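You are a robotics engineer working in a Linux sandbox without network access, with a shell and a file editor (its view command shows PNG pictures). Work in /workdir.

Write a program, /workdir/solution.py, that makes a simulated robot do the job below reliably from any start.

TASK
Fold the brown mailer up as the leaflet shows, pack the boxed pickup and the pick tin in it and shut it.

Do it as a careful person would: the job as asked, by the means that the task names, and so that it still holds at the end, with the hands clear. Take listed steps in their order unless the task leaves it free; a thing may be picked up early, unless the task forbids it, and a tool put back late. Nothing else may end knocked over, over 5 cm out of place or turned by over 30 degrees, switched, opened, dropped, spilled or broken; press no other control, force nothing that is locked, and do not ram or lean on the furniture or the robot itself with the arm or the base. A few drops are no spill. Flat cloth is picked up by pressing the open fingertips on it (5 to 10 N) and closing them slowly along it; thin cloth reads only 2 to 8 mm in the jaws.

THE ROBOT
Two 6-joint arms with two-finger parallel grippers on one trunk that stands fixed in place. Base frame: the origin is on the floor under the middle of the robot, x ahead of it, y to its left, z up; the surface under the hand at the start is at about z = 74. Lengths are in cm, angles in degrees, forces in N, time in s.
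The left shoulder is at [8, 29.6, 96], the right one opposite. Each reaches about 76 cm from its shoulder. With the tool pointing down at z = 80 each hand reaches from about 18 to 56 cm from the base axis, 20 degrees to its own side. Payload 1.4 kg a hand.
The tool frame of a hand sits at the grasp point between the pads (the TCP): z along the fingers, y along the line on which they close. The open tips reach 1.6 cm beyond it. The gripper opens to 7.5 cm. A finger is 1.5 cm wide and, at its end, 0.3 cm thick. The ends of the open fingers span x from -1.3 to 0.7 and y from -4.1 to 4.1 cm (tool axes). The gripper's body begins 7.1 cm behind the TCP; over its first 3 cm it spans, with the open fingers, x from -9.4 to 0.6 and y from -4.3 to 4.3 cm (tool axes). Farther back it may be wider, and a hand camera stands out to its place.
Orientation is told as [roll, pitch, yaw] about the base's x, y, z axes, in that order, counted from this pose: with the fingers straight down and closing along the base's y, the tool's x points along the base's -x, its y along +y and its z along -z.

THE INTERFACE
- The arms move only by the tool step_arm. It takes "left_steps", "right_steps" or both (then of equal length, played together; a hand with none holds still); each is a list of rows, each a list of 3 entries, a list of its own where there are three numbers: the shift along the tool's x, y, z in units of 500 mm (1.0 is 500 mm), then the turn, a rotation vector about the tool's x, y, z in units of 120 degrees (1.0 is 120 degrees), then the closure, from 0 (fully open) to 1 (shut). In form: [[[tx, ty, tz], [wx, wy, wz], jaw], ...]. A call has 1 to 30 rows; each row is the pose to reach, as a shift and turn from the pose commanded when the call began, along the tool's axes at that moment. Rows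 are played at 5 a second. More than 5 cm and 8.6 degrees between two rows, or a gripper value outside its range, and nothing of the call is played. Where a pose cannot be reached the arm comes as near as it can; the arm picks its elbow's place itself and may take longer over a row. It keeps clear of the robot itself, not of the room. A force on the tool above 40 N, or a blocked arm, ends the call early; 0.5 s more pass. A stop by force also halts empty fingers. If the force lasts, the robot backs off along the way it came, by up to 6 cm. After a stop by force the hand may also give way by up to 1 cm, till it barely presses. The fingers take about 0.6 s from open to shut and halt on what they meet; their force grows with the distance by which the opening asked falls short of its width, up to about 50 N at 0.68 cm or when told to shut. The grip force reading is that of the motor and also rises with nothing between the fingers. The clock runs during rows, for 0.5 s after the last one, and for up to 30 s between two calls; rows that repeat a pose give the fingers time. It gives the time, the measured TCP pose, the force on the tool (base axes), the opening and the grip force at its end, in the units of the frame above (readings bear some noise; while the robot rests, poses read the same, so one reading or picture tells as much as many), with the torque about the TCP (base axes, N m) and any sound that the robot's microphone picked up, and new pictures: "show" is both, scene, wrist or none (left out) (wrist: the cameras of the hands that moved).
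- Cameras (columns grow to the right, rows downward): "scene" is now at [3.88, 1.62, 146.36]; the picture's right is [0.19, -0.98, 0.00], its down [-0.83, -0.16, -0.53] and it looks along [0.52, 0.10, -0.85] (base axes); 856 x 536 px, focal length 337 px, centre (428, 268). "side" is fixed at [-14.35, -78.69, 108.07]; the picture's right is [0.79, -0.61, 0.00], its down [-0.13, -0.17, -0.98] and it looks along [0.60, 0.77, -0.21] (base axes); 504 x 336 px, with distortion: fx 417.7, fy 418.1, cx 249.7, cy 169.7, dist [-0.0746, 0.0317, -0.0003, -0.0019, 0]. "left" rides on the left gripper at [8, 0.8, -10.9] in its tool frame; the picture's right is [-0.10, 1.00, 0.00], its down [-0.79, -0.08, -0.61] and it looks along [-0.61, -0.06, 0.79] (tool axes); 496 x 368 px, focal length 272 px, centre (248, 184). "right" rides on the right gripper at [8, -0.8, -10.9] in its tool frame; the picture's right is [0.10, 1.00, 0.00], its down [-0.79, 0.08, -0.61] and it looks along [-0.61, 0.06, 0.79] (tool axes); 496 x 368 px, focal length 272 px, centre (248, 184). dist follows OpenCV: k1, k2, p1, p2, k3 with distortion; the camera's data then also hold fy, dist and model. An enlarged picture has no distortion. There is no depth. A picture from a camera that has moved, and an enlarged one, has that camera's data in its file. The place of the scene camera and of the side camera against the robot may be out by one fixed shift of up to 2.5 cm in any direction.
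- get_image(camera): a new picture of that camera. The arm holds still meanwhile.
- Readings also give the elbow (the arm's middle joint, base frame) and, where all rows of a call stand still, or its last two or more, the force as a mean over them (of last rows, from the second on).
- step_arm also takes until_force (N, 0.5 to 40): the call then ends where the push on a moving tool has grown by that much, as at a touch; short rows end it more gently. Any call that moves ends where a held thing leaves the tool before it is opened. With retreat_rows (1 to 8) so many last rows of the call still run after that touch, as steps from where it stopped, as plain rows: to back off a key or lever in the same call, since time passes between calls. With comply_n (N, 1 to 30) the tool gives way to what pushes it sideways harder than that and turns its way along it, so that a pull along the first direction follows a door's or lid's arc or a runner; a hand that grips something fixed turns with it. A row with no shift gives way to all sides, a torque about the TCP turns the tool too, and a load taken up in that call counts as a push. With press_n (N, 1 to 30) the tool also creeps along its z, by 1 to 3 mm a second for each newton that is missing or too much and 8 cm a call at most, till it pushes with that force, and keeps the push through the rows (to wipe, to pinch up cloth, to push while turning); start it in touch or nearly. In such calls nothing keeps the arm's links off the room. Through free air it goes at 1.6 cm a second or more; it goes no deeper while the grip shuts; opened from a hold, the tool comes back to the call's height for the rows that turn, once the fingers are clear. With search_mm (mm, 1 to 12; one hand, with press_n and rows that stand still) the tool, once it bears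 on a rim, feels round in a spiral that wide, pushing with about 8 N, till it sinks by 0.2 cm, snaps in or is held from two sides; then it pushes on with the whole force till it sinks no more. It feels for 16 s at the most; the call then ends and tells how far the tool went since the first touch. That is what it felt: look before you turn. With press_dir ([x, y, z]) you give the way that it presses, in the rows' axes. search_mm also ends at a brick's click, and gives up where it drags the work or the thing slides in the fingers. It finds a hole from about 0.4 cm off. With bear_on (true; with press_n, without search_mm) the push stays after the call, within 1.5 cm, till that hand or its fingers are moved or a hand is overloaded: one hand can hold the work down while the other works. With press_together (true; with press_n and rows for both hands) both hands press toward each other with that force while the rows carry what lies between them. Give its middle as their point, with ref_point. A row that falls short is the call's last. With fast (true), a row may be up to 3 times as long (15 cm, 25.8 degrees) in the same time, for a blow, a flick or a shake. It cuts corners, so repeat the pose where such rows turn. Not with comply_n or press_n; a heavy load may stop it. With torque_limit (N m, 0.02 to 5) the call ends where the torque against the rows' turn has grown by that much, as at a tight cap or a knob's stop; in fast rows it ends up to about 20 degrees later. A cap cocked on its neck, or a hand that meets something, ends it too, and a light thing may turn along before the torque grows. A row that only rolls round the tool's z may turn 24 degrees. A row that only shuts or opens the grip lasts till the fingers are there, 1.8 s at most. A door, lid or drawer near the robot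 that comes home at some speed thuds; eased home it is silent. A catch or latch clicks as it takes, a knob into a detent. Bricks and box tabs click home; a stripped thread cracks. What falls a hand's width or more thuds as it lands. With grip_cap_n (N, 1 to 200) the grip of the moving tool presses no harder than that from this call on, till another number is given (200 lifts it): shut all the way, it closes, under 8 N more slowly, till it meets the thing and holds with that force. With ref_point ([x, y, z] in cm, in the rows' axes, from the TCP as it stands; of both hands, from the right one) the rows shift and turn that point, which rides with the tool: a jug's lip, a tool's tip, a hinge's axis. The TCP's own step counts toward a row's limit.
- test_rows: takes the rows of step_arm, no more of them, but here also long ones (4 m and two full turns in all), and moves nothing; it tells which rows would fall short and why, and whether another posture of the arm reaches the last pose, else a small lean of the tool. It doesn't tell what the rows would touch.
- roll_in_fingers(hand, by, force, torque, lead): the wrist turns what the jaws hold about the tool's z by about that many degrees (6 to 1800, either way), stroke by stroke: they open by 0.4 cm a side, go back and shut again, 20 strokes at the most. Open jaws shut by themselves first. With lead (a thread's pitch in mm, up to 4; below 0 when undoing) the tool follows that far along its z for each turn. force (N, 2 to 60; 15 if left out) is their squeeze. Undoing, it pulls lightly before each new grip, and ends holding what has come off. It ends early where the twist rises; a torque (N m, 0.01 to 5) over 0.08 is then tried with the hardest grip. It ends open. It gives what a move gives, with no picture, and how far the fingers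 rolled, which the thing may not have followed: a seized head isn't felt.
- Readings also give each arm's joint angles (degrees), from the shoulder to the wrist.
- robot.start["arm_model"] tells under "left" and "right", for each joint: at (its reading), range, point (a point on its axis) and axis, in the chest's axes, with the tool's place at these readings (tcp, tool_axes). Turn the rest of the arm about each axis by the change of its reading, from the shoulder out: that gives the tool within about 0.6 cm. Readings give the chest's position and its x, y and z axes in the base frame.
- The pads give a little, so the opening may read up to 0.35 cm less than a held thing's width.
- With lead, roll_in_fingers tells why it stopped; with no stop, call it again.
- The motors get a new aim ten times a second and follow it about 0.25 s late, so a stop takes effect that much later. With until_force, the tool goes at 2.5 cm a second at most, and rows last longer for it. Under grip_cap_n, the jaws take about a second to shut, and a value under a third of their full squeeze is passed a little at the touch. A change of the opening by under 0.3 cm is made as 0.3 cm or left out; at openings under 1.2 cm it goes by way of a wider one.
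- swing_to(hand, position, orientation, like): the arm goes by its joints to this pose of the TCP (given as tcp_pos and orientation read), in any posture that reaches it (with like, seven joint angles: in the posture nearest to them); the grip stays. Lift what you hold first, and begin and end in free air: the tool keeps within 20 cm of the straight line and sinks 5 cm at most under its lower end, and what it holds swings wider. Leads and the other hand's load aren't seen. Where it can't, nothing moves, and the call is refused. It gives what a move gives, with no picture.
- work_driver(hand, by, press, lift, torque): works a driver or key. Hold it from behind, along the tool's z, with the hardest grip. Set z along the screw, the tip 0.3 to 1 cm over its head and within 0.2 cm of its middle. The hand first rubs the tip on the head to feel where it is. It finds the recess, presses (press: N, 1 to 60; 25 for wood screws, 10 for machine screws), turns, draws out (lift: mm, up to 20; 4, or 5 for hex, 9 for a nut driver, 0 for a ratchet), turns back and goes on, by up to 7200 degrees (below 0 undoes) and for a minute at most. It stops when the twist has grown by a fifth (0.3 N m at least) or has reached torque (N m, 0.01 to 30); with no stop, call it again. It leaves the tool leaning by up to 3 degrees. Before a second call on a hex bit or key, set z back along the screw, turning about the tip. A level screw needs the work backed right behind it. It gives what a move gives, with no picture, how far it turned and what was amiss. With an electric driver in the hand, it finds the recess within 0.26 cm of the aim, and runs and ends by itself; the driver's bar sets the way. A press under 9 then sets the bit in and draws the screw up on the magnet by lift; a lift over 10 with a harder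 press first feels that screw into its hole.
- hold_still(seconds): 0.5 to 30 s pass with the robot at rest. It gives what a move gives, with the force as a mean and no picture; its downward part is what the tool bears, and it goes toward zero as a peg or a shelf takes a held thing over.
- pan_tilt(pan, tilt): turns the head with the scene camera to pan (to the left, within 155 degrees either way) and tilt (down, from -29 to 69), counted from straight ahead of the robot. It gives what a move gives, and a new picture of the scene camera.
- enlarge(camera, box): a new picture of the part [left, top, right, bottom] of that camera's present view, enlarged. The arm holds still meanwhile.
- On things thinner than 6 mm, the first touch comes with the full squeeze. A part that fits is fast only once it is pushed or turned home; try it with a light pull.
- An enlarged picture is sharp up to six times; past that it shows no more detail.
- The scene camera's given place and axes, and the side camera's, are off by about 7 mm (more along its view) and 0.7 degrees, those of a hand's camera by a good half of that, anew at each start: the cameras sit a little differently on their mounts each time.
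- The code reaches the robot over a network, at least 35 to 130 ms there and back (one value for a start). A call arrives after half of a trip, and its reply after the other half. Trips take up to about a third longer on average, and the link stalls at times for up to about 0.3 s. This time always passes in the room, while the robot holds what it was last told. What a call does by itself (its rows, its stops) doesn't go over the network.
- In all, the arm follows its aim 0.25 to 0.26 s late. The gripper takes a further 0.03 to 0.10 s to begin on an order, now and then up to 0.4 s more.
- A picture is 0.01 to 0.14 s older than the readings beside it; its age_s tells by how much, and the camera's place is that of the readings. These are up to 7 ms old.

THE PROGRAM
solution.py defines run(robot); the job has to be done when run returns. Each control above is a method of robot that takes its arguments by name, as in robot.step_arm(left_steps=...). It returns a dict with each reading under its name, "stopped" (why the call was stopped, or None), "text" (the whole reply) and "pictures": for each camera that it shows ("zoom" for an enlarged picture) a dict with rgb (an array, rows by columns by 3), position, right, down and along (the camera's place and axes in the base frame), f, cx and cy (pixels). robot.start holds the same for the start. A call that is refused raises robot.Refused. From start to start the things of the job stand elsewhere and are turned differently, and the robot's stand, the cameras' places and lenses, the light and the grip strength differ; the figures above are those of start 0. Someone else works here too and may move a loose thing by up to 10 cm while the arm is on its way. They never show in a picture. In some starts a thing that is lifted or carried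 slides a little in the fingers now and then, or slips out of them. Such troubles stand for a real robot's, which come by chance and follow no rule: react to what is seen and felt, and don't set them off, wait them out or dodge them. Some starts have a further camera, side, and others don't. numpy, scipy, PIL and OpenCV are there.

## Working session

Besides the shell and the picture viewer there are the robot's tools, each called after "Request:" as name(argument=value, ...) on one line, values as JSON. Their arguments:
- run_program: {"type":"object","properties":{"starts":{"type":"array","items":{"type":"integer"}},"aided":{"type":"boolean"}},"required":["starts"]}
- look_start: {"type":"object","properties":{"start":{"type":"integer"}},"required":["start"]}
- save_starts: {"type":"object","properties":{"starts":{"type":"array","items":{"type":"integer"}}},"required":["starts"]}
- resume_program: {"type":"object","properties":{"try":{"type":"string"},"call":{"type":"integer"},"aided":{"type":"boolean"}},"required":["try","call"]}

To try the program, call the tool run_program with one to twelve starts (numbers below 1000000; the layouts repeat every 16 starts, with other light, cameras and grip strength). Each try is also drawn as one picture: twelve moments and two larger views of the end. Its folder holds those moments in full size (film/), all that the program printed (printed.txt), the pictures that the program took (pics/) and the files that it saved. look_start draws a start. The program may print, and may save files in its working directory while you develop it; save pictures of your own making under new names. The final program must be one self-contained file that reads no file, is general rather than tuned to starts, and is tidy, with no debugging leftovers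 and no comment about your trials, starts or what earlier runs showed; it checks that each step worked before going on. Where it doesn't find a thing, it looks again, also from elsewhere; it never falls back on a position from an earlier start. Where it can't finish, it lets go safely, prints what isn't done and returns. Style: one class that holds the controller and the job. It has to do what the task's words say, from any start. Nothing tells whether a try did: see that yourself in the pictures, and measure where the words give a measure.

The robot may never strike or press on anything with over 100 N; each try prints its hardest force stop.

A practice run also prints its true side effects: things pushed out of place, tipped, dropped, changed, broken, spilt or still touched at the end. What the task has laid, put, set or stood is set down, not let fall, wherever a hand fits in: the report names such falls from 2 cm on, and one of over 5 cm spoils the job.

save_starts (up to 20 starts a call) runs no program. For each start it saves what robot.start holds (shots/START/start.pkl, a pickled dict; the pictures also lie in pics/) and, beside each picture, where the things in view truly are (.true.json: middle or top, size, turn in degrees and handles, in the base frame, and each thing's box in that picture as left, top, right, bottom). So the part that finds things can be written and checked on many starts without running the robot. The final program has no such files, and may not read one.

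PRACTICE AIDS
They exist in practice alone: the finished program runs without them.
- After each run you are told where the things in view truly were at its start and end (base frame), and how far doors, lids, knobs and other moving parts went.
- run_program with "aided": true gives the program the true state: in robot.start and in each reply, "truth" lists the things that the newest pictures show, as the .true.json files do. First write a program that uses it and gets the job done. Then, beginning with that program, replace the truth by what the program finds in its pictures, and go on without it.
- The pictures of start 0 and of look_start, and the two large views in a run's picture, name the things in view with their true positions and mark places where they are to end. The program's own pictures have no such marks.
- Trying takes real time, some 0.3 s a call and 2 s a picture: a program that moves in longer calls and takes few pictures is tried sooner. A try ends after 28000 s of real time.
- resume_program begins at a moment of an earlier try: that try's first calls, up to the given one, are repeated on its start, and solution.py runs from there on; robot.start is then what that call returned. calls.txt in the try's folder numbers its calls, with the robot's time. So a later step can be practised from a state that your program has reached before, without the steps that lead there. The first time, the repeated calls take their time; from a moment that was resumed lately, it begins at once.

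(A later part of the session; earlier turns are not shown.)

```bash
cd /workdir; cat src/20_fit.py src/30_setup.py src/40_fold.py
```

```text
    # ------------------------------------------------------------------ seeing

    def view_of(self, picture, hand=None):
        """A picture with its camera as told; hand names the arm that carries the camera."""
        logs = np.log(cv2.GaussianBlur(picture['rgb'].astype(np.float32) + 6, (0, 0), 0.7))
        told = vec(*picture['position']), np.stack([picture[k] for k in ('right', 'down', 'along')], 1)
        view = {'rgb': picture['rgb'], 'logs': logs, 'f': picture['f'], 'centre': vec(picture['cx'], picture['cy']),
                'told': told, 'hand': hand, 'read': hand and self.read_pose(hand)}
        view['eye'], view['axes'] = self.camera_of(view, self.state)
        return view

    @staticmethod
    def camera_of(view, state):
        eye, axes = view['told']
        if view['hand'] is None:
            return eye + state[SCENE][:3], turn(state[SCENE][3:]) @ axes
        errors, (position, tool_axes) = state[ARM[view['hand']]], view['read']
        true_position, true_axes = true_pose(view['hand'], position, tool_axes, errors)
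        return (true_position + true_axes @ ((eye - position) @ tool_axes + errors[18:21]),
                true_axes @ turn(errors[21:24]) @ tool_axes.T @ axes)

    def wrist_view(self, hand):
        return self.view_of(self.call('get_image', camera=NAME[hand])['pictures'][NAME[hand]], hand)

    def scene_view(self, points=None):
        """The scene camera's picture, enlarged round points if there are any."""
        if points is None:
            self.scene = self.call('get_image', camera='scene')['pictures']['scene']
            return self.view_of(self.scene)
        pixels = project(self.view_of(self.scene), points)
        size = vec(*self.scene['rgb'].shape[1::-1])
        half = size / 2 * np.clip((np.ptp(pixels, axis=0) / size).max() * 1.15, 1 / 6, 1)
        middle = np.clip((pixels.min(0) + pixels.max(0)) / 2, half, size - half)
        box = [int(v) for v in np.r_[middle - half, middle + half]]
        return self.view_of(self.call('enlarge', camera='scene', box=box)['pictures']['zoom'])

    def corners(self):
        return np.vstack([outline @ axes.T + shift for outline, axes, shift in zip(OUTLINE, *shape_of(self.state[BLANK]))])

    @staticmethod
    def visible_edges(view, shape):
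        """The edge points that a view should show: panel, point, pixel, outward normal in the picture,
        and whether more card lies beyond them."""
        turns, shifts = shape[0][EDGE_OWNER], shape[1][EDGE_OWNER]
        points = np.einsum('nij,nj->ni', turns, EDGE_POINT) + shifts
        outward, faces = np.einsum('nij,nj->ni', turns, EDGE_NORMAL), turns[:, :, 2]
        distance = np.linalg.norm(points - view['eye'], axis=1)
        sight = unit(points - view['eye'])
        across = unit(np.cross(sight, np.cross(faces, outward)))
        across *= np.sign((across * outward).sum(1))[:, None]
        points = points + faces * np.sign((across * faces).sum(1))[:, None] * CARD / 2
        pixels = project(view, points)
        normals = unit(project(view, points + 0.01 * across) - pixels)
        along = unit(project(view, points + 0.01 * np.cross(faces, outward)) - pixels)
        normals = unit(normals - along * (normals * along).sum(1)[:, None])
        inside, _ = panel_hits(shape, view['eye'], points - 0.45 * across)
        beyond, reach = panel_hits(shape, view['eye'], points + 0.3 * across)
        behind = (reach - 1) * distance
        parallel = np.abs((shape[0][beyond, :, 2] * faces).sum(1)) > 0.9
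        hidden = (beyond >= 0) & ((behind < -0.6) | (parallel & (behind < 1.0)))
        size = view['rgb'].shape[1::-1]
        keep = ((inside == EDGE_OWNER) & ~hidden & ((pixels > 2) & (pixels < vec(*size) - 2)).all(1)
                & ((points - view['eye']) @ view['axes'][:, 2] > 3))
        return EDGE_OWNER[keep], points[keep], pixels[keep], normals[keep], beyond[keep] >= 0

    @staticmethod
    def edge_strength(view, pixels, normals, on_card, reach):
        """How much the picture looks like a card's edge at offsets along each normal."""
        offsets = np.arange(-reach - 4, reach + 4.1, 0.5)
        strip = sample(view['logs'], pixels[:, None] + offsets[None, :, None] * normals[:, None])
        blue, brown, light = strip[..., 2], strip[..., 0] - strip[..., 2], strip[..., 0]
        lit = (light[:, :-16] > 4.25) & (light[:, 16:] > 4.25)
        on_table = np.where(brown[:, :-16] - brown[:, 16:] > 0.22, blue[:, 10:-6] - blue[:, 6:-10], 0)
        shaded = np.where(np.minimum(brown[:, :-16], brown[:, 16:]) > 0.45, np.abs(light[:, 10:-6] - light[:, 6:-10]), 0)
        return offsets[8:-8], np.nan_to_num(np.where(on_card[:, None], shaded, on_table) * lit)

    def edge_equations(self, view, blank, reach):
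        """For each edge point found: its miss in pixels, and the miss's derivatives by the camera's
        shift and turn and by the blank's numbers. Also which points were to be seen and found."""
        shape = shape_of(blank)
        owners, points, pixels, normals, on_card = self.visible_edges(view, shape)
        if not len(owners):
            return np.zeros(0), np.zeros((0, 6 + len(blank))), on_card, on_card
        offsets, strength = self.edge_strength(view, pixels, normals, on_card, reach)
        best = (strength * np.exp(-0.5 * (offsets / reach) ** 2)).argmax(1)
        rows, peak = np.arange(len(best)), np.clip(best, 1, len(offsets) - 2)
        before, top, after = strength[rows, peak - 1], strength[rows, peak], strength[rows, peak + 1]
        found = (best == peak) & (top > np.where(on_card, 0.07, 0.1))
        miss = offsets[peak] + 0.25 * np.clip((before - after) / np.minimum(before - 2 * top + after, -1e-6), -2, 2)
        local = (points - view['eye']) @ view['axes']
        slope = np.c_[normals, -(normals * local[:, :2]).sum(1) / local[:, 2]] * view['f'] / local[:, 2:] @ view['axes'].T
        hinges = np.einsum('nij,nj->ni', shape[0], CREASE) + shape[1]
        axes = np.einsum('nij,nj->ni', shape[0], CREASE_AXIS)
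        axes[0] = UP
        by_angle = (np.cross(points[:, None] - hinges, slope[:, None]) * axes).sum(2) * CARRIED_BY[owners]
        by_camera = np.c_[-slope, -np.radians(np.cross(points - view['eye'], slope))]
        return miss[found], np.c_[by_camera, slope[:, :2], np.radians(by_angle)][found], on_card, found

    def fit(self, view, reaches=(12, 8, 5, 3, 3)):
        """Fit the blank's edges to a view and, if they match, update the whole estimate by it.
        Returns the share of the edges against the table that matched."""
        eye, axes = self.camera_of(view, self.state)
        blank = self.state[BLANK].copy()
        link = np.zeros((6 + len(blank), len(self.state)))
        link[6:, BLANK] = np.eye(len(blank))
        for i in range(len(self.state))[ARM.get(view['hand'], SCENE)]:
            nudged = self.camera_of(view, self.state + 0.01 * (np.arange(len(self.state)) == i))
            link[:6, i] = np.r_[nudged[0] - eye, turn_of(nudged[1] @ axes.T)] / 0.01
        play = np.r_[[0.12] * 3, [0.25] * 3] if view['hand'] else np.full(6, 0.02)
        prior = link @ self.doubt @ link.T + np.diag(np.r_[play, np.full(len(blank), 0.02)] ** 2)
        prior_weight, change = np.linalg.inv(prior), np.zeros(len(prior))
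        for reach in reaches:
            view['eye'], view['axes'] = eye + change[:3], turn(change[3:6]) @ axes
            miss, slopes, on_card, found = self.edge_equations(view, blank + change[6:], reach)
            noise = max(reach / 6, 0.6) * np.where(on_card[found], 2.5, 1)
            step = np.zeros_like(change)
            for _ in range(4):
                weights = 0.15 / (noise ** 2 + (miss - slopes @ step) ** 2)
                weight = prior_weight + slopes.T @ (weights[:, None] * slopes)
                step = np.linalg.solve(weight, slopes.T @ (weights * miss) - prior_weight @ change)
            change += step
        view['eye'], view['axes'] = eye + change[:3], turn(change[3:6]) @ axes
        matched = (~on_card[found] & (np.abs(miss - slopes @ step) < 1.5)).sum()
        share = matched / max((~on_card).sum(), 1)
        view['surprise'] = change @ prior_weight @ change
        if matched < 30 or share < 0.2 or view['surprise'] > 90:
            view['eye'], view['axes'] = eye, axes
            return 0.0
        gain = self.doubt @ link.T @ prior_weight
        self.state += gain @ change
        self.doubt -= gain @ (prior - np.linalg.inv(weight)) @ gain.T
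        return share

    def loosen(self, entries, spreads):
        """Forget what was known of these entries of the estimate, beyond their values."""
        self.doubt[entries, :] = self.doubt[:, entries] = 0
        self.doubt[entries, entries] = np.square(spreads)

    def fit_fingertips(self, view):
        """Learn a camera's mount from where its open fingertips lie in a view."""
        hand, entries = view['hand'], np.arange(len(self.state))[ARM[view['hand']]][18:]
        position, axes = view['read']
        eye, camera = (view['told'][0] - position) @ axes, axes.T @ view['told'][1]
        tips = vec([0.5, -self.width(hand) / 2 - 0.15, 1.63], [0.5, self.width(hand) / 2 + 0.15, 1.63])

        def expected(mount):
            return project(dict(view, eye=eye + mount[:3], axes=turn(mount[3:]) @ camera), tips).ravel()

        seen = []
        for u, v in expected(np.zeros(6)).reshape(2, 2).astype(int):
            patch = view['rgb'][v - 28:v + 28, u - 28:u + 28].max(2).astype(np.float32)
            patch = cv2.resize(patch, None, fx=4, fy=4, interpolation=cv2.INTER_CUBIC)
            dark, light = np.percentile(patch, [3, 70])
            labels = cv2.connectedComponents((patch < 0.6 * dark + 0.4 * light).astype(np.uint8))[1]
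            rows, columns = np.where(labels == np.bincount(labels[-1][labels[-1] > 0], minlength=2).argmax())
            if light < 100 or not len(rows) or rows.min() < 4 or np.ptp(columns[rows < rows.min() + 8]) > 32:
                return False
            seen += [(columns[rows < rows.min() + 8].mean() + 0.5) / 4 + u - 28, rows.min() / 4 + v - 28]
        miss = seen - expected(self.state[entries])
        link = np.zeros((4, len(self.state)))
        link[:, entries] = np.stack([expected(self.state[entries] + step) - expected(self.state[entries])
                                     for step in 0.01 * np.eye(6)], 1) / 0.01
        weight = np.linalg.inv(link @ self.doubt @ link.T + 0.7 ** 2 * np.eye(4))
        if miss @ weight @ miss > 25:
            return False
        gain = self.doubt @ link.T @ weight
        self.state += gain @ miss
        self.doubt -= gain @ link @ self.doubt
        return True

    # ------------------------------------------------------------------ getting ready

    def park(self, *hands):
        """Raise the hands and take them to the sides, out of the scene camera's way."""
        paths = {}
        for hand in hands or NAME:
            position, axes = true_pose(hand, *self.read_pose(hand), self.state[ARM[hand]])
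            tip = position + axes @ TIP
            paths[hand] = [Way(vec(tip[0], tip[1], max(tip[2], TABLE + 15)), axes, self.gap[hand], 4.5),
                           Way(vec(31, -38 * hand, TABLE + 19), SQUARE @ grip(hand, 100, 0, 10), self.gap[hand], 4.5)]
        self.move(paths)

    def calibrate(self, poses):
        """Look at the flat blank from these tool poses, to learn how the hands are off."""
        for (ahead, aside, height), *orientation in poses:
            middle = vec(*np.clip(self.state[BLANK][:2], (34, -7), (40, 7)), TABLE)
            self.move({hand: [Way(middle + (ahead, -aside * hand, height), SQUARE @ grip(hand, *orientation), OPEN, 4.5)]
                       for hand in NAME})
            for hand in NAME:
                view = self.wrist_view(hand)
                self.fit_fingertips(view)
                self.fit(view, (40, 40, 25, 15, 8, 4, 3, 3))

    def slide_blank(self, goal, spread=8):
        """One stroke toward goal = (x, y, yaw), with a fingertip of each hand pressed on the card."""
        origin, frame = self.frame()
        yaw = self.state[BLANK][2]
        twist = np.clip(wrap(goal[2] - yaw), -50, 50)
        shift = vec(*goal[:2], TABLE) - origin + (turn([0, 0, goal[2]]) - turn([0, 0, yaw + twist])) @ MIDDLE
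        tracks = {hand: [origin + shift * share + turn([0, 0, twist * (share - 0.5)]) @ vec(0, -spread * hand, 0)
                         for share in np.linspace(0, 1, int(max(np.linalg.norm(shift), abs(twist) / 7)) + 3)] for hand in NAME}
        axes = {hand: easiest(hand, tracks[hand], [SQUARE @ grip(hand, 180, 36, side) for side in (0, -10, -20, -30)])
                for hand in NAME}
        low = {hand: UP * (CARD + clearance(axes[hand], 0) - 0.25) for hand in NAME}
        self.move({hand: [Way(tracks[hand][0] + low[hand] + UP * height, axes[hand], 0, speed, -force * UP)
                          for height, speed, force in ((10, 4.5, 0), (1.5, 3, 0), (0, 0.7, 0), (0, 0.7, 7))] for hand in NAME})
        began = {hand: self.true_tip(hand) for hand in NAME}
        self.move({hand: [Way(after + low[hand], axes[hand], 0, 2, 4 * unit(after - before) - 7 * UP)
                          for before, after in zip(tracks[hand], tracks[hand][1:])] for hand in NAME})
        ended = {hand: self.true_tip(hand) for hand in NAME}
        self.move({hand: [Way(ended[hand] + UP * height, axes[hand], 0, speed)
                          for height, speed in ((0, 1), (1.5, 0.7), (10, 4))] for hand in NAME})
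        twist = wrap(atan2(*(ended[LEFT] - ended[RIGHT])[1::-1]) - atan2(*(began[LEFT] - began[RIGHT])[1::-1]))
        origin = (ended[LEFT] + ended[RIGHT]) / 2 + turn([0, 0, twist]) @ (origin - (began[LEFT] + began[RIGHT]) / 2)
        self.state[BLANK][:3] = origin[0], origin[1], wrap(yaw + twist)

    # ------------------------------------------------------------------ folding

    def angle(self, panel):
        return self.state[BLANK][2 + INDEX[panel]]

    def place_of(self, panel, angles=()):
        """A panel's rotation and shift in the mailer's frame, with some creases set anew."""
        blank = np.r_[0, 0, 0, self.state[BLANK][3:]]
        for name, value in dict(angles).items():
            blank[2 + INDEX[name]] = value
        turns, shifts = shape_of(blank)
        return turns[INDEX[panel]], shifts[INDEX[panel]] - TABLE * UP

    def hold_down(self, hand, spot, axes, gap=0.0, force=16, height=11):
        touch = vec(*spot, CARD + clearance(axes, gap) - 0.2)
        self.go(hand, self.at((*spot, height), axes, gap, 4.5), self.at(touch + 1.5 * UP, axes, gap),
                self.at(touch, axes, gap, 0.7), self.at(touch, axes, gap, 0.5, -force * UP))

    def lift_off(self, hand, height=11):
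        point, axes = self.tip(hand)
        return [self.at(point + UP * 1.5, axes, self.gap[hand], 1), self.at((*point[:2], max(height, point[2] + 2)), axes, self.gap[hand])]

    def by_flap(self, flap, reach, height, side, speed, inward=0, down=0):
        """A waypoint for the shut fingers' leading corner, reach outward of a flap's crease."""
        crease, outward, lean = flap
        axes = lean(side)
        return self.at(crease + (reach + 0.3) * outward + (height + clearance(axes, 0)) * UP, axes, 0, speed,
                       -inward * outward - down * UP)

    def pry_up(self, hand, flap, length, force=9, last=40):
        """Push on a flat flap's edge and raise it by friction, so that its crease sets a little."""
        self.go(hand, self.by_flap(flap, length + 0.7, 1.5, -5, 3), self.by_flap(flap, length + 0.7, -0.1, -5, 0.5, 0, 11),
                self.by_flap(flap, length - 0.4, -0.1, -5, 0.7, force, 11), self.by_flap(flap, length - 0.4, -0.1, -5, 0.25, force, 3))
        path = [self.by_flap(flap, (length - 0.4) * cos(angle), (length - 0.4) * sin(angle), -5, 0.4,
                             force * cos(angle), force * sin(angle) - 3) for angle in np.linspace(0, last, 5)[1:]]
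        self.follow(hand, path + path[-1:] * 3)
        self.go(hand, self.by_flap(flap, length + 1.5, length * sin(last), 10, 1))

    def push_over(self, hand, flap, length, last=150):
        """Go under a flap's raised edge and push it round its crease to last degrees."""
        path = [self.by_flap(flap, length + 1.2, 1.5, 40, 2), self.by_flap(flap, length + 1.0, 0.1, 40, 0.7)]
        for angle in [2, *range(10, last + 1, 10)]:
            radius = length - 1.5
            path.append(self.by_flap(flap, radius * cos(angle), radius * sin(angle), np.interp(angle, (0, 30, 90, 140), (40, 50, 50, 35)), 1))
        self.follow(hand, path)
        return path

    def follow(self, hand, path):
        self.go(hand, *path)

    def riding(self, panel, point, axes, angles):
        """The pose in the mailer's frame of something that is fixed to a panel, told in flat coordinates."""
        turned, shift = self.place_of(panel, angles)
        return turned @ point + shift, turned @ axes

    def behind_lid(self, hand, angle, tilt=0, aside=7, speed=1.5, radius=6.2):
        """A waypoint for the shut fingers behind the lid, with the back wall at angle and the floor
        tilted up about the front crease. The lid's own crease gives a little."""
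        lean = angle + tilt
        axes = grip(hand, 90, np.interp(lean, (0, 30, 90, 140), (10, 7, 2, -5)), np.interp(lean, (45, 75, 110, 140), (78, 65, 45, 35)))
        lid = angle + min(8, 0.3 * lean)
        point = vec(hand * aside, 11.28 + 6.9 * cos(angle) + radius * cos(lid) + 0.4 * sin(lid),
                    6.9 * sin(angle) + radius * sin(lid) - 0.4 * cos(lid))
        point = turn([tilt, 0, 0]) @ point + (0, -5.64, CARD / 2)
        return self.at(point, axes, 0, speed)

    def roll_up(self, flap, length, first, last, push=3):
        """Waypoints that raise a flap's lifted edge by friction and then push on its face."""
        crease, outward, lean = flap
        path = []
        for angle in np.linspace(first, last, 14):
            axes = lean(np.interp(angle, (25, 80), (8, 30)))
            along = cos(angle) * outward + sin(angle) * UP
            onward = cos(angle) * UP - sin(angle) * outward
            by_edge = length * along + min(1.6, length * sin(angle) - 0.5) * axes[:, 2] + 0.7 * axes[:, 1] * np.sign(axes[:, 1] @ outward)
            by_face = (length - 1.3) * along - 0.5 * onward
            point = by_edge + (by_face - by_edge) * np.interp(angle, (60, 90), (0, 1))
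            force = 2.5 * onward - np.interp(angle, (10, 70), (push, 0)) * along
            path.append(self.at(crease + point + CARD / 2 * UP, axes, 0, 0.8, force))
        return path

    def behind_ear(self, hand, wall, angle, radius=3.9, speed=1.0, push=2.0):
        """A waypoint for the shut fingers low on the outer face of a standing wall's ear."""
        toward = 1 if wall == 'front' else -1
        along, onward = vec(hand * cos(angle), toward * sin(angle), 0), vec(-hand * sin(angle), toward * cos(angle), 0)
        lean = 90 - self.angle(wall)
        point = vec(9 * hand, -toward * (5.64 + 2 * sin(lean)), 2.1 + radius * sin(angle) * sin(lean)) + radius * along - 0.6 * onward
        if wall == 'back':
            axes = grip(hand, 90, np.interp(angle, (20, 75, 130), (5, 28, 42)), np.interp(angle, (75, 130), (60, 50)))
        else:
            axes = grip(hand, 180, 40, np.interp(angle, (30, 110), (-18, 0)))
        return self.at(point, axes, 0, speed, push * onward)

    def rolling(self, hand, outer, fold, lean, gap, speed=1.0):
        """A waypoint with the inner fingertip on a side's inner wall, when the outer wall stands
        at outer and the inner wall is folded by fold. With no gap given, the other fingertip
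        is on the upright outer wall."""
        def toward(angle):
            return vec(cos(angle), sin(angle))

        inner = (vec(9.33, CARD / 2) + 6.9 * toward(outer) + 0.69 * toward(outer + fold / 2)
                 + 4.7 * toward(outer + fold) + 0.25 * toward(outer + fold - 90))
        gap = min(OPEN, (9.55 - inner[0]) / cos(lean)) if gap is None else gap
        middle = inner + gap / 2 * toward(-lean)
        return self.at((hand * middle[0], -0.5, middle[1]), grip(hand, 90, np.interp(outer, (15, 75), (15, 28)), lean), gap, speed)
```

```bash
cd /workdir; cat dev/harness.py; for f in e5 e19 e21 e22 e23; do echo "#### $f"; cat dev/$f.py; done; cat dev/mk dev/l dev/sub.py dev/mont.py
```

```text
import pickle, glob, time
np.set_printoptions(precision=2, suppress=True, linewidth=170)
_log = open('log.txt', 'w'); _print = print
def print(*a): _print(*a, file=_log, flush=True)
TRUE = {'front': 'front wall', 'back': 'back wall', 'lid': 'lid', 'tuck': 'tuck flap'}
for _s in NAME:
    for _k, _v in (('front ear', 'front ear'), ('back ear', 'back ear'), ('wing', 'lid wing'), ('outer', 'outer wall'), ('top', 'wall top'), ('inner', 'inner wall')):
        TRUE[_k, _s] = NAME[_s] + ' ' + _v
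def short(n): return n if isinstance(n, str) else 'RL'[n[1] < 0] + ''.join(w[0] for w in n[0].split())
class Abort(Exception): pass
class Dev(MailerJob):
    def __init__(s, robot):
        s.T = {}; s.calls = 0; s.nrec = 0; s.fresh = set()
        if 'scene' not in (robot.start.get('pictures') or {}):
            robot.start['pictures'] = {'scene': None}
        super().__init__(robot); s.take(robot.start)
    def take(s, r):
        for t in r.get('truth') or []: s.T[t['name']] = t; s.fresh.add(t['name'])
    def call(s, control, **k):
        r = super().call(control, **k); s.calls += 1; s.take(r)
        if r.get('stopped'): print('STOP', s.calls, r['stopped'])
        if r.get('sound') or 'click' in r['text'] or 'thud' in r['text']: print('SOUND', s.calls, r.get('sound') or [l for l in r['text'].split('\n') if 'click' in l or 'thud' in l])
        if 'short' in r['text'] and control == 'step_arm': print('SHORT', s.calls, '|'.join(l[:12] + l[l.find('('):][:130] for l in r['text'].split('\n') if 'short' in l))
        if getattr(s, 'strict', 1) and (r.get('stopped') or ('short' in r['text'] and control == 'step_arm')):
            s.strict = 0; s.peek('abort', NAME); raise Abort
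        return r
    def rows_to(s, hand, w):
        rows = super().rows_to(hand, w); sl = [joints_of(hand, p, a) for p, a, g in rows]; q, m = min(sl, key=lambda x: x[1])
        if m < 0: print('IK', s.calls, NAME[hand], 'slack %.0f' % m, q.round())
        return rows
    def ckpt(s, tag):
        print('CKPT', tag, 'call', s.calls, 't=%.0f' % s.reading['clock'])
        pickle.dump({k: v for k, v in s.__dict__.items() if k != 'robot'}, open('ck_%s.pkl' % tag, 'wb'))
    def restore(s, run, tag):
        rd = s.reading; s.__dict__.update(pickle.load(open(glob.glob('/workdir/runs/%s*/ck_%s.pkl' % (run, tag))[0], 'rb'))); s.reading.update(rd)
    def true_angles(s): return {n: s.T['brown mailer ' + v]['now'] for n, v in TRUE.items() if 'brown mailer ' + v in s.T}
    def tell(s, tag=''):
        m = s.T['brown mailer']
        print('%-10s t=%.0f' % (tag, s.reading['clock']), m['centre'], m['yaw'], m['tilt'],
              ' '.join('%s%s=%.0f' % (short(n), '' if 'brown mailer ' + TRUE[n] in s.fresh else '?', a) for n, a in s.true_angles().items() if abs(a) > .7))
    def peek(s, tag='', hands=()):
        s.fresh = set(); v = s.scene_view(s.frame()[0] + vec([-14, -24, 0], [26, 24, 0], [0, 0, 18])); s.tell(tag)
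        for h in hands: s.hand(h)
        return v
    def hand(s, h, tag=''):
        p, R = s.tip(h); rp, rR = s.read_pose(h); cp, cR = s.command[h]; F = s.frame()[1]
        print('   ', tag, NAME[h], 'tip', p, 'lag', (rp + rR @ TIP - cp - cR @ TIP) @ F, 'rot', (turn_of(rR @ cR.T) @ F).round(1), 'F', (vec(*s.reading[NAME[h] + '_wrist_force']) @ F).round(1), 'w', s.width(h))
    def record(s, tag, views):
        s.nrec += 1
        pickle.dump(dict(tag=tag, state=s.state.copy(), doubt=s.doubt.copy(), T=dict(s.T), angles=s.true_angles(),
                         views=[dict(v, logs=None, rgb=cv2.imencode('.png', v['rgb'])[1]) for v in views]), open('rec_%02d.pkl' % s.nrec, 'wb'))
    def sync(s, tag='', refit=True):
        s.fresh = set(); views = [s.scene_view(s.corners())] + [s.wrist_view(h) for h in NAME]
        for n, a in s.true_angles().items(): s.state[56 + INDEX[n]] = a
        s.record(tag, views); m = s.T['brown mailer']
        if refit:
            s.state[54:57] = s.true_place(); s.loosen(np.arange(54, 57), [.5, .5, 1.5]); s.loosen(np.arange(57, len(s.state)), np.full(17, .5)[:len(s.state) - 57])
            print('    fit', ['%.2f' % s.fit(v) for v in views])
        s.tell(tag)
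    def true_place(s):
        m = s.T['brown mailer']; return vec(*m['centre'][:2], m['yaw']) + getattr(s, 'bias', 0)
    def note_bias(s):
        s.bias = 0; s.bias = s.state[54:57] - s.true_place(); print('bias', s.bias)
    def fit_place(s):
        v = s.scene_view(s.corners())
        for n, a in s.true_angles().items(): s.state[56 + INDEX[n]] = a
        if s.T['brown mailer']['tilt'] < 2: s.state[54:57] = s.true_place()
        s.loosen(np.arange(54, 57), [.5, .5, 1.5]); return s.fit(v)
    def trace(s, hand, path, names, every=1):
        F = s.frame()[1]
        for i in range(0, len(path), every):
            s.go(hand, *path[i:i + every]); s.scene_view(s.corners()); rp, rR = s.read_pose(hand); cp, cR = s.command[hand]; a = s.true_angles()
            print('    %2d' % i, 'tip', s.tip(hand)[0].round(1), 'lag', ((rp + rR @ TIP - cp - cR @ TIP) @ F).round(1), 'F', (vec(*s.reading[NAME[hand] + '_wrist_force']) @ F).round(),
                  ' '.join('%s=%.0f' % (short(n), a.get(n, -999)) for n in names), s.T['brown mailer']['centre'][:2], s.T['brown mailer']['yaw'], s.T['brown mailer']['tilt'])
    def shove(s, h, name, goal):
        t=s.T[name]; c=vec(*t['centre']); fin=wrap(t['yaw']-(45 if h==RIGHT else -45)); fin=(fin+90)%180-90+(45 if h==RIGHT else -45); A=tool(fin); c[2]=TABLE+.8; g=vec(*goal,TABLE+.9)
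        s.go(h,Way(c+10*UP,A,OPEN,4.5),Way(c,A,OPEN,2)); s.go(h,*[Way(c,A,0)]*3,grip_cap_n=15); print('w',s.width(h))
        s.go(h,Way(c+1.5*UP,A,0,1),Way(g+1.5*UP,A,0,3),Way(g,A,0,.7)); s.go(h,Way(g,A,OPEN),Way(g,A,OPEN),Way(g+10*UP,A,OPEN),grip_cap_n=200); s.park(h)
#### e5
CAL=[((2,17,12),90,0,0),((2,15,11),90,20,45),((-2,15,11),130,35,0),((-5,14,12),175,30,0),((6,16,9),90,15,10),((0,14,13),90,50,10),((-2,15,12),170,25,-40)]
def run(robot):
    d=Dev(robot); d.park(); d.call('pan_tilt',pan=0,tilt=62); d.scene_view()
    d.state[54:57]=d.true_place()
    print(d.fit(d.scene_view(d.corners()),(40,40,25,15,8,4,3,3)))
    d.calibrate(CAL); d.park(); d.note_bias(); d.sync('start')
    d.slide_blank(RIGHT,vec(30,0,-90)); d.park(); d.sync('slid'); d.ckpt('slid')
    for h in (RIGHT,LEFT):
        d.hold_down(-h,(-3*h,18),grip(-h,90,15,35)); d.hand(-h,'hold')
        path=d.push_flap_over(h,(8.2*h,19),(h,0),5.85,lambda sd:grip(h,90,15,sd)); d.peek('over',(h,-h))
        for t in ((0,10,20,30,60) if h==RIGHT else (10,)):
            d.wait(t); d.go(h,*path[-2:-9:-1]); d.peek('rest+%d'%t); d.go(h,*path[-8:])
        d.go(h,*path[-2:-9:-1])
        d.move({k:d.lift_off(k) for k in NAME}); d.park(); d.sync('wing')
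    d.ckpt('wings')
#### e19
def run(robot):
    d=Dev(robot); d.restore('015','slid'); h=RIGHT; N=['front','back','lid',('wing',h)]
    d.slide_blank(vec(34,2,-92),8); d.park(); d.sync('P1')
    d.hold_down(-h,(.5*h,18.5),grip(-h,90,25,15)); d.fit_place()
    flap=(vec(8.2*h,18.7,0),vec(h,0,0),lambda sd:grip(h,90,18,sd))
    d.go(h,d.by_flap(flap,7,9,0,4.5))
    for i in range(3):
        d.pry_up(h,flap,5.85,9); d.peek('pried'); d.fit_place()
        if d.true_angles()['wing',h]>6: break
    d.go(h,d.by_flap(flap,7,1.5,40,2),d.by_flap(flap,6.8,.1,40,.7),d.by_flap(flap,4.4,.1,52,.7),d.by_flap(flap,4.7,.1,55,.7))
    d.go(-h,*d.lift_off(-h,5))
    d.hold_down(-h,(5*h,-8),grip(-h,180,30,15),height=5); d.fit_place()
    d.go(h,d.behind_lid(h,2,5,12.3,1),d.behind_lid(h,3,6,9,1)); d.peek('in',(h,))
    path=[d.behind_lid(h,min(10,t/2),t,9) for t in (8,15,22,30,38,45)]
    d.go(h,*path); d.wait(8); d.go(h,*path[-2::-1]); d.peek('down')
    d.go(-h,*d.lift_off(-h,7)); d.peek('free')
    d.hold_down(-h,(4*h,-2),grip(-h,180,28,-14),height=7); d.peek('held',(-h,)); d.fit_place()
    d.go(h,*[d.behind_lid(h,a,0,9) for a in range(15,101,10)]); d.peek('A'); d.wait(4)
    d.go(h,*[d.behind_lid(h,a,0,9) for a in (90,75,60,48)]); d.peek('rest')
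    d.go(-h,*d.lift_off(-h,7)); d.fit_place()
    d.hold_down(-h,(-18.5*h,0),grip(-h,180,38,0),7.5,22,height=7); d.fit_place()
    path=[d.behind_lid(h,a,0,np.interp(a,(55,100),(9,6))) for a in range(55,146,10)]
    d.go(h,*path); d.peek('B',(h,)); d.wait(10)
    d.go(h,*path[-2:1:-1]); d.go(h,d.behind_lid(h,72,aside=17))
    d.move({k:d.lift_off(k) for k in NAME}); d.park(); d.sync('B')
    d.slide_blank(vec(39,0,-90),12); d.park(); d.sync('slid'); d.ckpt('slid')
    d.hold_down(-h,(-1.5*h,2),grip(-h,180,38,-4),0,18); d.fit_place(); d.peek('hold',(-h,))
    flap=(vec(2*h,-5.64,0),vec(0,-1,0),lambda sd:grip(h,180,33,-sd))
    path=d.roll_up(flap,6.81,d.angle('front')+3,143)
    d.go(h,d.by_flap(flap,7.5,9,5,4.5),d.by_flap(flap,7.5,1.0,5,1.5),*path); d.peek('over',(h,-h)); d.wait(10); d.go(h,*path[-2:4:-1])
    d.go(h,*d.lift_off(h)); d.go(-h,*d.lift_off(-h)); d.park(); d.sync('front'); d.ckpt('front')
    for h in (RIGHT,LEFT):
        d.hold_down(-h,(-4*h,-1.3),grip(-h,180,20,0),0,20,13); d.fit_place(); d.peek('hold',(-h,))
        for wall in ('back','front'):
            ear=(wall+' ear',h); w=d.behind_ear(h,wall,d.angle(ear)-18,7,3,0)
            d.go(h,w._replace(point=w.point+vec(0,-3*h,9),speed=4.5),w,d.behind_ear(h,wall,d.angle(ear)-18,push=0)); d.peek('by',(h,))
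            path=[d.behind_ear(h,wall,a) for a in range(5,156,15)]
            d.trace(h,path,[ear,wall,'lid'],3 if h==RIGHT else 11); d.wait(6)
            d.go(h,*[d.behind_ear(h,wall,a,push=0) for a in (140,120,100,80,65)]); d.peek('rest')
            w=d.behind_ear(h,wall,65,push=0,speed=3); d.go(h,w._replace(point=w.point+vec(0,-6*h,7)))
        d.go(-h,*d.lift_off(-h,13)); d.park(); d.sync('ears'); d.ckpt('ears%d'%h)
#### e21
def run(robot):
    d=Dev(robot); d.restore('037','front')
    for h in (RIGHT,LEFT):
        d.hold_down(-h,(-4*h,-1),grip(-h,180,20,0),0,20,13); d.fit_place()
        for wall in ('back','front'):
            ear=(wall+' ear',h); w=d.behind_ear(h,wall,-22,7,3,0)
            d.go(h,w._replace(point=w.point+vec(0,-3*h,9),speed=4.5),w,d.behind_ear(h,wall,-25,push=0))
            path=[d.behind_ear(h,wall,a) for a in range(5,156,15)]
            d.trace(h,path,[ear,wall,'lid',('wing',h)],3 if h==RIGHT else 11); d.wait(6)
            d.go(h,*[d.behind_ear(h,wall,a,push=0) for a in (140,120,100,80,65)])
            w=d.behind_ear(h,wall,65,push=0,speed=3); d.go(h,w._replace(point=w.point+vec(0,-7*h,5))); d.peek('rest')
        d.go(h,*d.lift_off(h,13)); d.go(-h,*d.lift_off(-h,13)); d.park(); d.sync('ears'); d.ckpt('ears%d'%h)
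#### e22
def run(robot):
    d=Dev(robot); d.restore('039','ears1'); d.shove(LEFT,'boxed pickup',(40,44))
    for h in (LEFT,):
        d.hold_down(-h,(-4*h,-1),grip(-h,180,20,0),0,20,13); d.fit_place()
        for wall in ('back','front'):
            ear=(wall+' ear',h); w=d.behind_ear(h,wall,-22,7,3,0)
            d.go(h,w._replace(point=w.point+vec(0,-3*h,9),speed=4.5),w,d.behind_ear(h,wall,-25,push=0))
            path=[d.behind_ear(h,wall,a) for a in range(5,156,15)]
            d.trace(h,path,[ear,wall,'lid',('wing',h)],11); d.wait(6)
            d.go(h,*[d.behind_ear(h,wall,a,push=0) for a in (140,120,100,80,65)])
            w=d.behind_ear(h,wall,65,push=0,speed=3); d.go(h,w._replace(point=w.point+vec(0,-7*h,5))); d.peek('rest')
        d.go(h,*d.lift_off(h,13)); d.go(-h,*d.lift_off(-h,13)); d.park(); d.sync('ears'); d.ckpt('ears')
    h=RIGHT; N=[(n,h) for n in ('outer','top','inner','front ear','back ear')]+['front','back']
    d.hold_down(-h,(-4.3*h,-1),grip(-h,180,23,0),0,20,13); d.fit_place()
    flap=(vec(9.33*h,0,0),vec(h,0,0),lambda sd:grip(h,90,15,sd))
    d.go(h,d.by_flap(flap,15,9,0,4.5)); d.pry_up(h,flap,14.25,6,16); d.peek('pried')
    P=lambda x,z,sd,b=15,sp=1:d.at((h*x,-.5,z),grip(h,90,b,sd),0,sp)
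    d.go(h,d.by_flap(flap,15.5,1.5,40,2),d.by_flap(flap,15.2,.1,40,.7),d.by_flap(flap,12.7,.1,48,.7))
    d.trace(h,[P(21.3,4,50),P(19.5,6.5,55),P(17,6,62),P(14.5,4.5,65,20),P(12,4,65,25),P(9.8,4,65,28)],N); d.ckpt('up')
    path=[d.astride(h,(9.6,4),(9.6-g*cos(65),4+g*sin(65))) for g in (3,5,7.3)]
    for a,z in ((55,4),(80,4),(100,4),(120,3.5),(135,3.2),(150,2.8),(165,2.5),(180,2.4)):
        path.append(d.astride(h,(9.6,z),vec(8.8,7.0)+4.5*vec(-sin(a),cos(a))+.3*vec(cos(a),sin(a))))
    d.trace(h,path,N)
    w=path[-1]; d.go(h,w._replace(gap=0),w._replace(gap=0),grip_cap_n=30); d.peek('pinch',(h,))
    d.go(h,w._replace(gap=4),w._replace(gap=4)); d.peek('open')
    d.go(h,*d.lift_off(h,13)); d.go(-h,*d.lift_off(-h,13)); d.park(); d.sync('side'); d.ckpt('side')
#### e23
def run(robot):
    d=Dev(robot); d.restore('040','ears')
    for h in (RIGHT,LEFT):
        N=[(n,h) for n in ('outer','top','inner','front ear','back ear')]+['front','back']
        d.hold_down(-h,(-4.3*h,0),grip(-h,90,30,12),0,20,13); d.fit_place()
        flap=(vec(16.3*h,0,0),vec(h,0,0),lambda sd:grip(h,90,15,sd))
        d.go(h,d.by_flap(flap,8,9,0,4.5)); d.pry_up(h,flap,7.28,9,52); d.peek('pried')
        d.go(h,d.by_flap(flap,8.5,1.5,40,2),d.by_flap(flap,8.2,.1,40,.7),d.by_flap(flap,5.5,.1,48,.7))
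        path=[d.rolling(h,*p) for p in ((6,25,52,0),(15,37,55,0),(30,42,60,2),(45,48,62,5),(60,55,62,7.5),(75,62,58,7.5),(88,70,50,7.5),(90,90,35,None),(90,105,26,None),(90,120,18,None),(90,135,10,None),(90,150,4,None),(90,165,0,None),(90,180,0,None))]
        d.trace(h,path,N,1 if h==RIGHT else 7)
        w=path[-1]; d.go(h,w._replace(gap=0),w._replace(gap=0),grip_cap_n=30); d.peek('pinch',(h,))
        d.go(h,w._replace(gap=3),w._replace(gap=3)); d.peek('open')
        d.go(h,*d.lift_off(h,13)); d.go(-h,*d.lift_off(-h,13)); d.park(); d.sync('side'); d.ckpt('side%d'%h)
#!/bin/bash
cd /workdir; cat src/[0-8]*.py dev/harness.py dev/$1.py dev/tail.py > solution.py; python3 -m py_compile solution.py
#!/bin/bash
cd /workdir; d=$(ls -d runs/* | sort -t/ -k2 -n | tail -${1:-1}); for x in $d; do echo "== $x"; cat $x/log.txt $x/printed.txt 2>/dev/null | cut -c1-220; done
def sub(f,a,b):
    f=f if '/' in f else __import__('glob').glob('/workdir/src/'+f+'*')[0]
    s=open(f).read(); assert s.count(a)==1,(f,a,s.count(a)); open(f,'w').write(s.replace(a,b))
import sys,glob
from PIL import Image,ImageDraw
# mont.py run pattern [first last] cols width
run=sorted(glob.glob(f'/workdir/runs/*{sys.argv[1]}*'))[-1] if sys.argv[1]!='L' else sorted(glob.glob('/workdir/runs/*'),key=lambda s:int(s.split('/')[-1].split('_')[0]))[-1]
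fs=sorted(f for f in glob.glob(f'{run}/pics/*.png') if any(k in f.split('/')[-1] for k in sys.argv[2].split(',')))
sl=sys.argv[3] if len(sys.argv)>3 else ':'
fs=eval(f'fs[{sl}]') if ':' in sl else [fs[int(i)] for i in sl.split(',')]
cols=int(sys.argv[4]) if len(sys.argv)>4 else 3; w=int(sys.argv[5]) if len(sys.argv)>5 else 520
ims=[Image.open(f) for f in fs]; h=max(int(w*i.height/i.width) for i in ims)
W=Image.new('RGB',(cols*w,h*((len(fs)+cols-1)//cols)))
for i,(f,im) in enumerate(zip(fs,ims)):
    im=im.convert('RGB').resize((w,int(w*im.height/im.width)),Image.LANCZOS); ImageDraw.Draw(im).text((3,3),f.split('/')[-1][:-4],fill=(0,255,0)); W.paste(im,((i%cols)*w,(i//cols)*h))
W.save('/tmp/a.png'); print(run,len(fs))
```

```bash
cd /workdir; cat dev/geo.py dev/g8.py; ls runs | tail -5; ls runs/043* | head; ls start0/pics
```

```text
exec(open('/workdir/src/00_head.py').read())
from scipy.spatial import cKDTree
np.set_printoptions(precision=1, suppress=True, linewidth=170)
def short(n): return n if isinstance(n, str) else 'RL'[n[1] < 0] + ''.join(w[0] for w in n[0].split())
def hand_points(hand, gap):
    """tool-frame points (from the TIP) with radii and part names"""
    P=[]
    for h in np.arange(0,8.8,.5):
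        lo=np.interp(h,(0,1,3,5,6.5,8.7),(-.5,-1.4,-3.5,-6.5,-10,-9.4)); t=np.interp(h,(0,7.5),(.3,2.3))
        for x in np.linspace(lo,.7,int((.7-lo)/.6)+2):
            for s in (1,-1):
                for y in (gap/2,min(gap/2+t,4.3)): P.append((x-.1,s*y,-h,0,0 if h<1.6 else 1))
    for h in (8.7,9.7,10.7,11.7):
        for x in np.linspace(-9.4,.6,11):
            for y in np.linspace(-4.3,4.3,9): P.append((x,y,-h,0,2))
    for h in np.arange(13,19,1.5): P.append((-4.34,0,-h,3.6,3))
    for s in np.linspace(0,1,6): P.append((-1+9*s,-.8*hand*s,-15+2.5*s,.6,4))
    P.append((8,-.8*hand,-12.5,2.1,4))
    return np.array(P)
PART=['tip','finger','body','wrist','camera','arm']
def world(hand, place, point, axes, gap):
    o,F=vec(place[0],place[1],TABLE),turn([0,0,place[2]]); tip=o+F@point; A=F@axes
    H=hand_points(hand,gap); pts=tip+H[:,:3]@A.T; q,slack=joints_of(hand,tip-A@TIP,A)
    d=vec(cos(q[0]),sin(q[0]),0); L=lambda a:d*sin(a)+UP*cos(a)
    e=shoulder(hand)+2*d+UPPER_ARM*L(q[1]); w=e+FOREARM*L(q[2]); w2=w+WRIST_LINK*L(q[3])
    arm=np.vstack([np.linspace(e,w,9),np.linspace(w,w2,3),[w2+k*L(q[3]-90) for k in (3,6)]])
    return np.vstack([pts,arm]),np.r_[H[:,3],[3.6]*14],np.r_[H[:,4],[5]*14].astype(int),q,slack
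def blank_of(place, angles):
    b=np.r_[place,np.zeros(len(PANELS)-1)]
    for n,a in angles.items(): b[2+INDEX[n]]=a
    return b
def place_of(panel, angles):
    t,s=shape_of(blank_of((0,0,0),angles)); return t[INDEX[panel]],s[INDEX[panel]]-TABLE*UP
def riding(panel,point,axes,angles):
    t,s=place_of(panel,angles); return t@point+s,t@axes
def panel_dist(i,shape,pts):
    l=(pts-shape[1][i])@shape[0][i]; c=OUTLINE[i][:,:2]; a=np.roll(c,-1,0)-c
    rel=l[:,None,:2]-c; cr=a[:,0]*rel[...,1]-a[:,1]*rel[...,0]; ins=(cr>0).all(1)|(cr<0).all(1)
    t=np.clip((rel*a).sum(2)/(a*a).sum(1),0,1); dd=np.linalg.norm(rel-t[...,None]*a,axis=2).min(1)
    return np.hypot(np.where(ins,0,dd),l[:,2])-.15
def check(place, angles, hands, skip=(), lim=1.5):
    """hands: {hand:(point,axes,gap)}; returns list of (clearance, what) under lim"""
    out=[]; shape=shape_of(blank_of(place,angles)); W={h:world(h,place,*v) for h,v in hands.items()}
    for h,(p,r,part,q,slack) in W.items():
        n='RL'[h<0]
        out.append((slack/5,n+':ik%s'%q.round().astype(int)))
        m=part>1; d=p[m,2]-TABLE-r[m]; out.append((d.min()-.5,n+':table/'+PART[part[m][d.argmin()]]))
        e=np.maximum(np.c_[p[:,0]-16,np.abs(p[:,1])-39,p[:,2]-90],0); d=np.linalg.norm(e,axis=1)-r; out.append((d.min(),n+':deck/'+PART[part[d.argmin()]]))
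        for i,name in enumerate(PANELS):
            if (h,name) in skip: m=part>1
            else: m=part>=0
            if abs(shape[0][i][2,2]-1)<1e-3 and shape[1][i][2]<TABLE+.2: continue
            d=panel_dist(i,shape,p[m])-r[m]; out.append((d.min(),n+':'+short(name)+'/'+PART[part[m][d.argmin()]]))
    if len(W)==2:
        a,b=W[RIGHT],W[LEFT]; d=np.linalg.norm(a[0][:,None]-b[0],axis=2)-a[1][:,None]-b[1]; i,j=np.unravel_index(d.argmin(),d.shape)
        out.append((d.min()-1,'hands:'+PART[a[2][i]]+'/'+PART[b[2][j]]))
    return sorted(o for o in out if o[0]<lim)
def show(o): return ' '.join('%s=%.1f'%(w,c) for c,w in o)
def best(place, cases, hand, options, other=None, skip=(), top=4, gap=0):
    """cases: [(point, angles)]; options: (fin,back,side) list"""
    out=[]
    for o in options:
        worst=[]
        for p,a in cases:
            hs={hand:(np.array(p,float),grip(hand,*o),gap)}
            if other: hs[-hand]=other
            r=[x for x in check(place,a,hs,skip,9) if not x[1].startswith('RL'[hand>0]+':')]
            worst.append(r[0])
            if r[0][0]<-1.5: break
        out.append((min(worst),o))
    out.sort(key=lambda x:-x[0][0])
    for (c,w),o in out[:top]: print('   ',o,'%.1f'%c,w)
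exec(open('/workdir/dev/geo.py').read())
src=open('/workdir/src/40_fold.py').read()
class J:
    def at(s,p,a,g=0,*k): return (np.array(p,float),a,g)
exec('class K(J):\n'+src); k=K(); h=RIGHT
A={'back':80,'front':82,('wing',1):8}
for s in (1,-1): A['back ear',s]=A['front ear',s]=90
for hold in (((-4,-1,.4),(180,20,0)),((-4.5,-1,.4),(180,28,0)),((-5,0,.4),(90,30,15)),((-18.5,0,.4),(180,38,0))):
  print(hold)
  for a,z in ((40,4),(80,4),(120,3.5),(150,2.8),(180,2.4)):
    inner=vec(8.8,7.0)+4.5*vec(-sin(a),cos(a))+.3*vec(cos(a),sin(a)); w=k.astride(h,(9.6,z),inner)
    B={**A,('outer',h):90,('top',h):a/2,('inner',h):a/2}
    print('  ',a,'%.1f'%w[2],show(check((37.5,0,-90),B,{h:w,-h:(vec(*hold[0]),grip(-h,*hold[1]),0)},[(h,(n,h)) for n in ('outer','top','inner','front ear','back ear')],1.5)))
039_start13
040_start13
041_start13
042_start13
043_start13
calls.txt
film
film.png
log.txt
pics
printed.txt
solution.py
000_left.json
000_left.png
000_right.json
000_right.png
000_scene.json
000_scene.png
000_side.json
000_side.png
```

```bash
cd /workdir; dev/l; python3 dev/mont.py L zoom : 4 420
```

```text
== runs/043_start13
pried      t=345 [37.7, 0.4, 74.1] -87.0 0 front=70 back=60 lid?=5 Rfe=91 Rbe=86 Rw?=13 Ri=13 Lfe=90 Lbe=86 Lw?=-1
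     0 tip [21.3 -0.3  2.9] lag [ 0.3  0.1 -0.4] F [ 1. -0. -0.] Ro=6 Rt=5 Ri=21 Rfe=91 Rbe=86 front=70 back=60 [37.7, 0.4] -87.0 0
     1 tip [20.  -0.4  5.4] lag [ 0.3  0.1 -0.5] F [ 3.  3. -2.] Ro=14 Rt=8 Ri=25 Rfe=91 Rbe=86 front=70 back=60 [37.7, 0.4] -87.0 0
     2 tip [18.2 -0.5  7.2] lag [ 0.3  0.  -0.4] F [ 2.  3. -2.] Ro=31 Rt=10 Ri=27 Rfe=91 Rbe=86 front=70 back=60 [37.7, 0.4] -87.0 0
     3 tip [15.7 -0.6  7.9] lag [ 0.1 -0.1 -0.3] F [ 4.  2. -1.] Ro=52 Rt=9 Ri=26 Rfe=91 Rbe=86 front=70 back=60 [37.7, 0.4] -87.0 0
     4 tip [12.8 -0.6  7.9] lag [-0.  -0.1  0.1] F [ 2. -0.  2.] Ro=72 Rt=8 Ri=24 Rfe=91 Rbe=86 front=70 back=60 [37.7, 0.4] -87.0 0
     5 tip [ 9.6 -0.6  7.7] lag [-0.  -0.1 -0. ] F [ 1.  2. -1.] Ro=91 Rt=7 Ri=23 Rfe=92 Rbe=91 front=70 back=60 [37.7, 0.4] -87.0 0
     6 tip [ 7.3 -0.5  6.9] lag [-0.   0.   0.1] F [ 3. -1. -2.] Ro=100 Rt=15 Ri=33 Rfe=124 Rbe=110 front=69 back=61 [37.7, 0.4] -87.0 0
     7 tip [ 6.7 -0.4  6. ] lag [-0.2  0.1  0.1] F [0. 1. 0.] Ro=100 Rt=39 Ri=37 Rfe=123 Rbe=112 front=67 back=61 [37.7, 0.4] -87.0 0
     8 tip [ 6.5 -0.3  5.5] lag [-0.4  0.3  0.3] F [ 0. -1.  1.] Ro=99 Rt=54 Ri=38 Rfe=115 Rbe=111 front=67 back=61 [37.7, 0.4] -87.0 0
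     9 tip [ 6.4 -0.1  5.1] lag [-0.7  0.5  0.6] F [ 3. -1.  8.] Ro=100 Rt=42 Ri=61 Rfe=122 Rbe=112 front=66 back=61 [37.7, 0.4] -87.0 0
    10 tip [ 6.5 -0.1  4.8] lag [-0.9  0.4  1. ] F [  9. -11.  26.] Ro=101 Rt=26 Ri=80 Rfe=121 Rbe=113 front=66 back=61 [37.7, 0.4] -87.0 0
STOP 206 stopped in row 2 (right hand): the force on the tool passed its limit at 49 N (the readings are from after the stop); the commanded pose is now the measured one
abort      t=365 [38.0, 0.8, 74.1] -86.0 0 front=66 back=60 lid?=5 Rfe=119 Rbe=112 Rw=13 Ro=101 Rt=20 Ri=86 Lfe=90 Lbe=86 Lw?=-1
     right tip [6.27 0.45 5.88] lag [-1.09  0.98  2.06] rot [2.3 0.8 0.6] F [ 5.7 -7.2 23.3] w 3.65
     left tip [-4.45 -0.06  0.39] lag [3.01 3.66 2.32] rot [ 8.4 -7.1  1.3] F [-1.1 -1.5  6.3] w 0.0
/workdir/runs/043_start13 14
```

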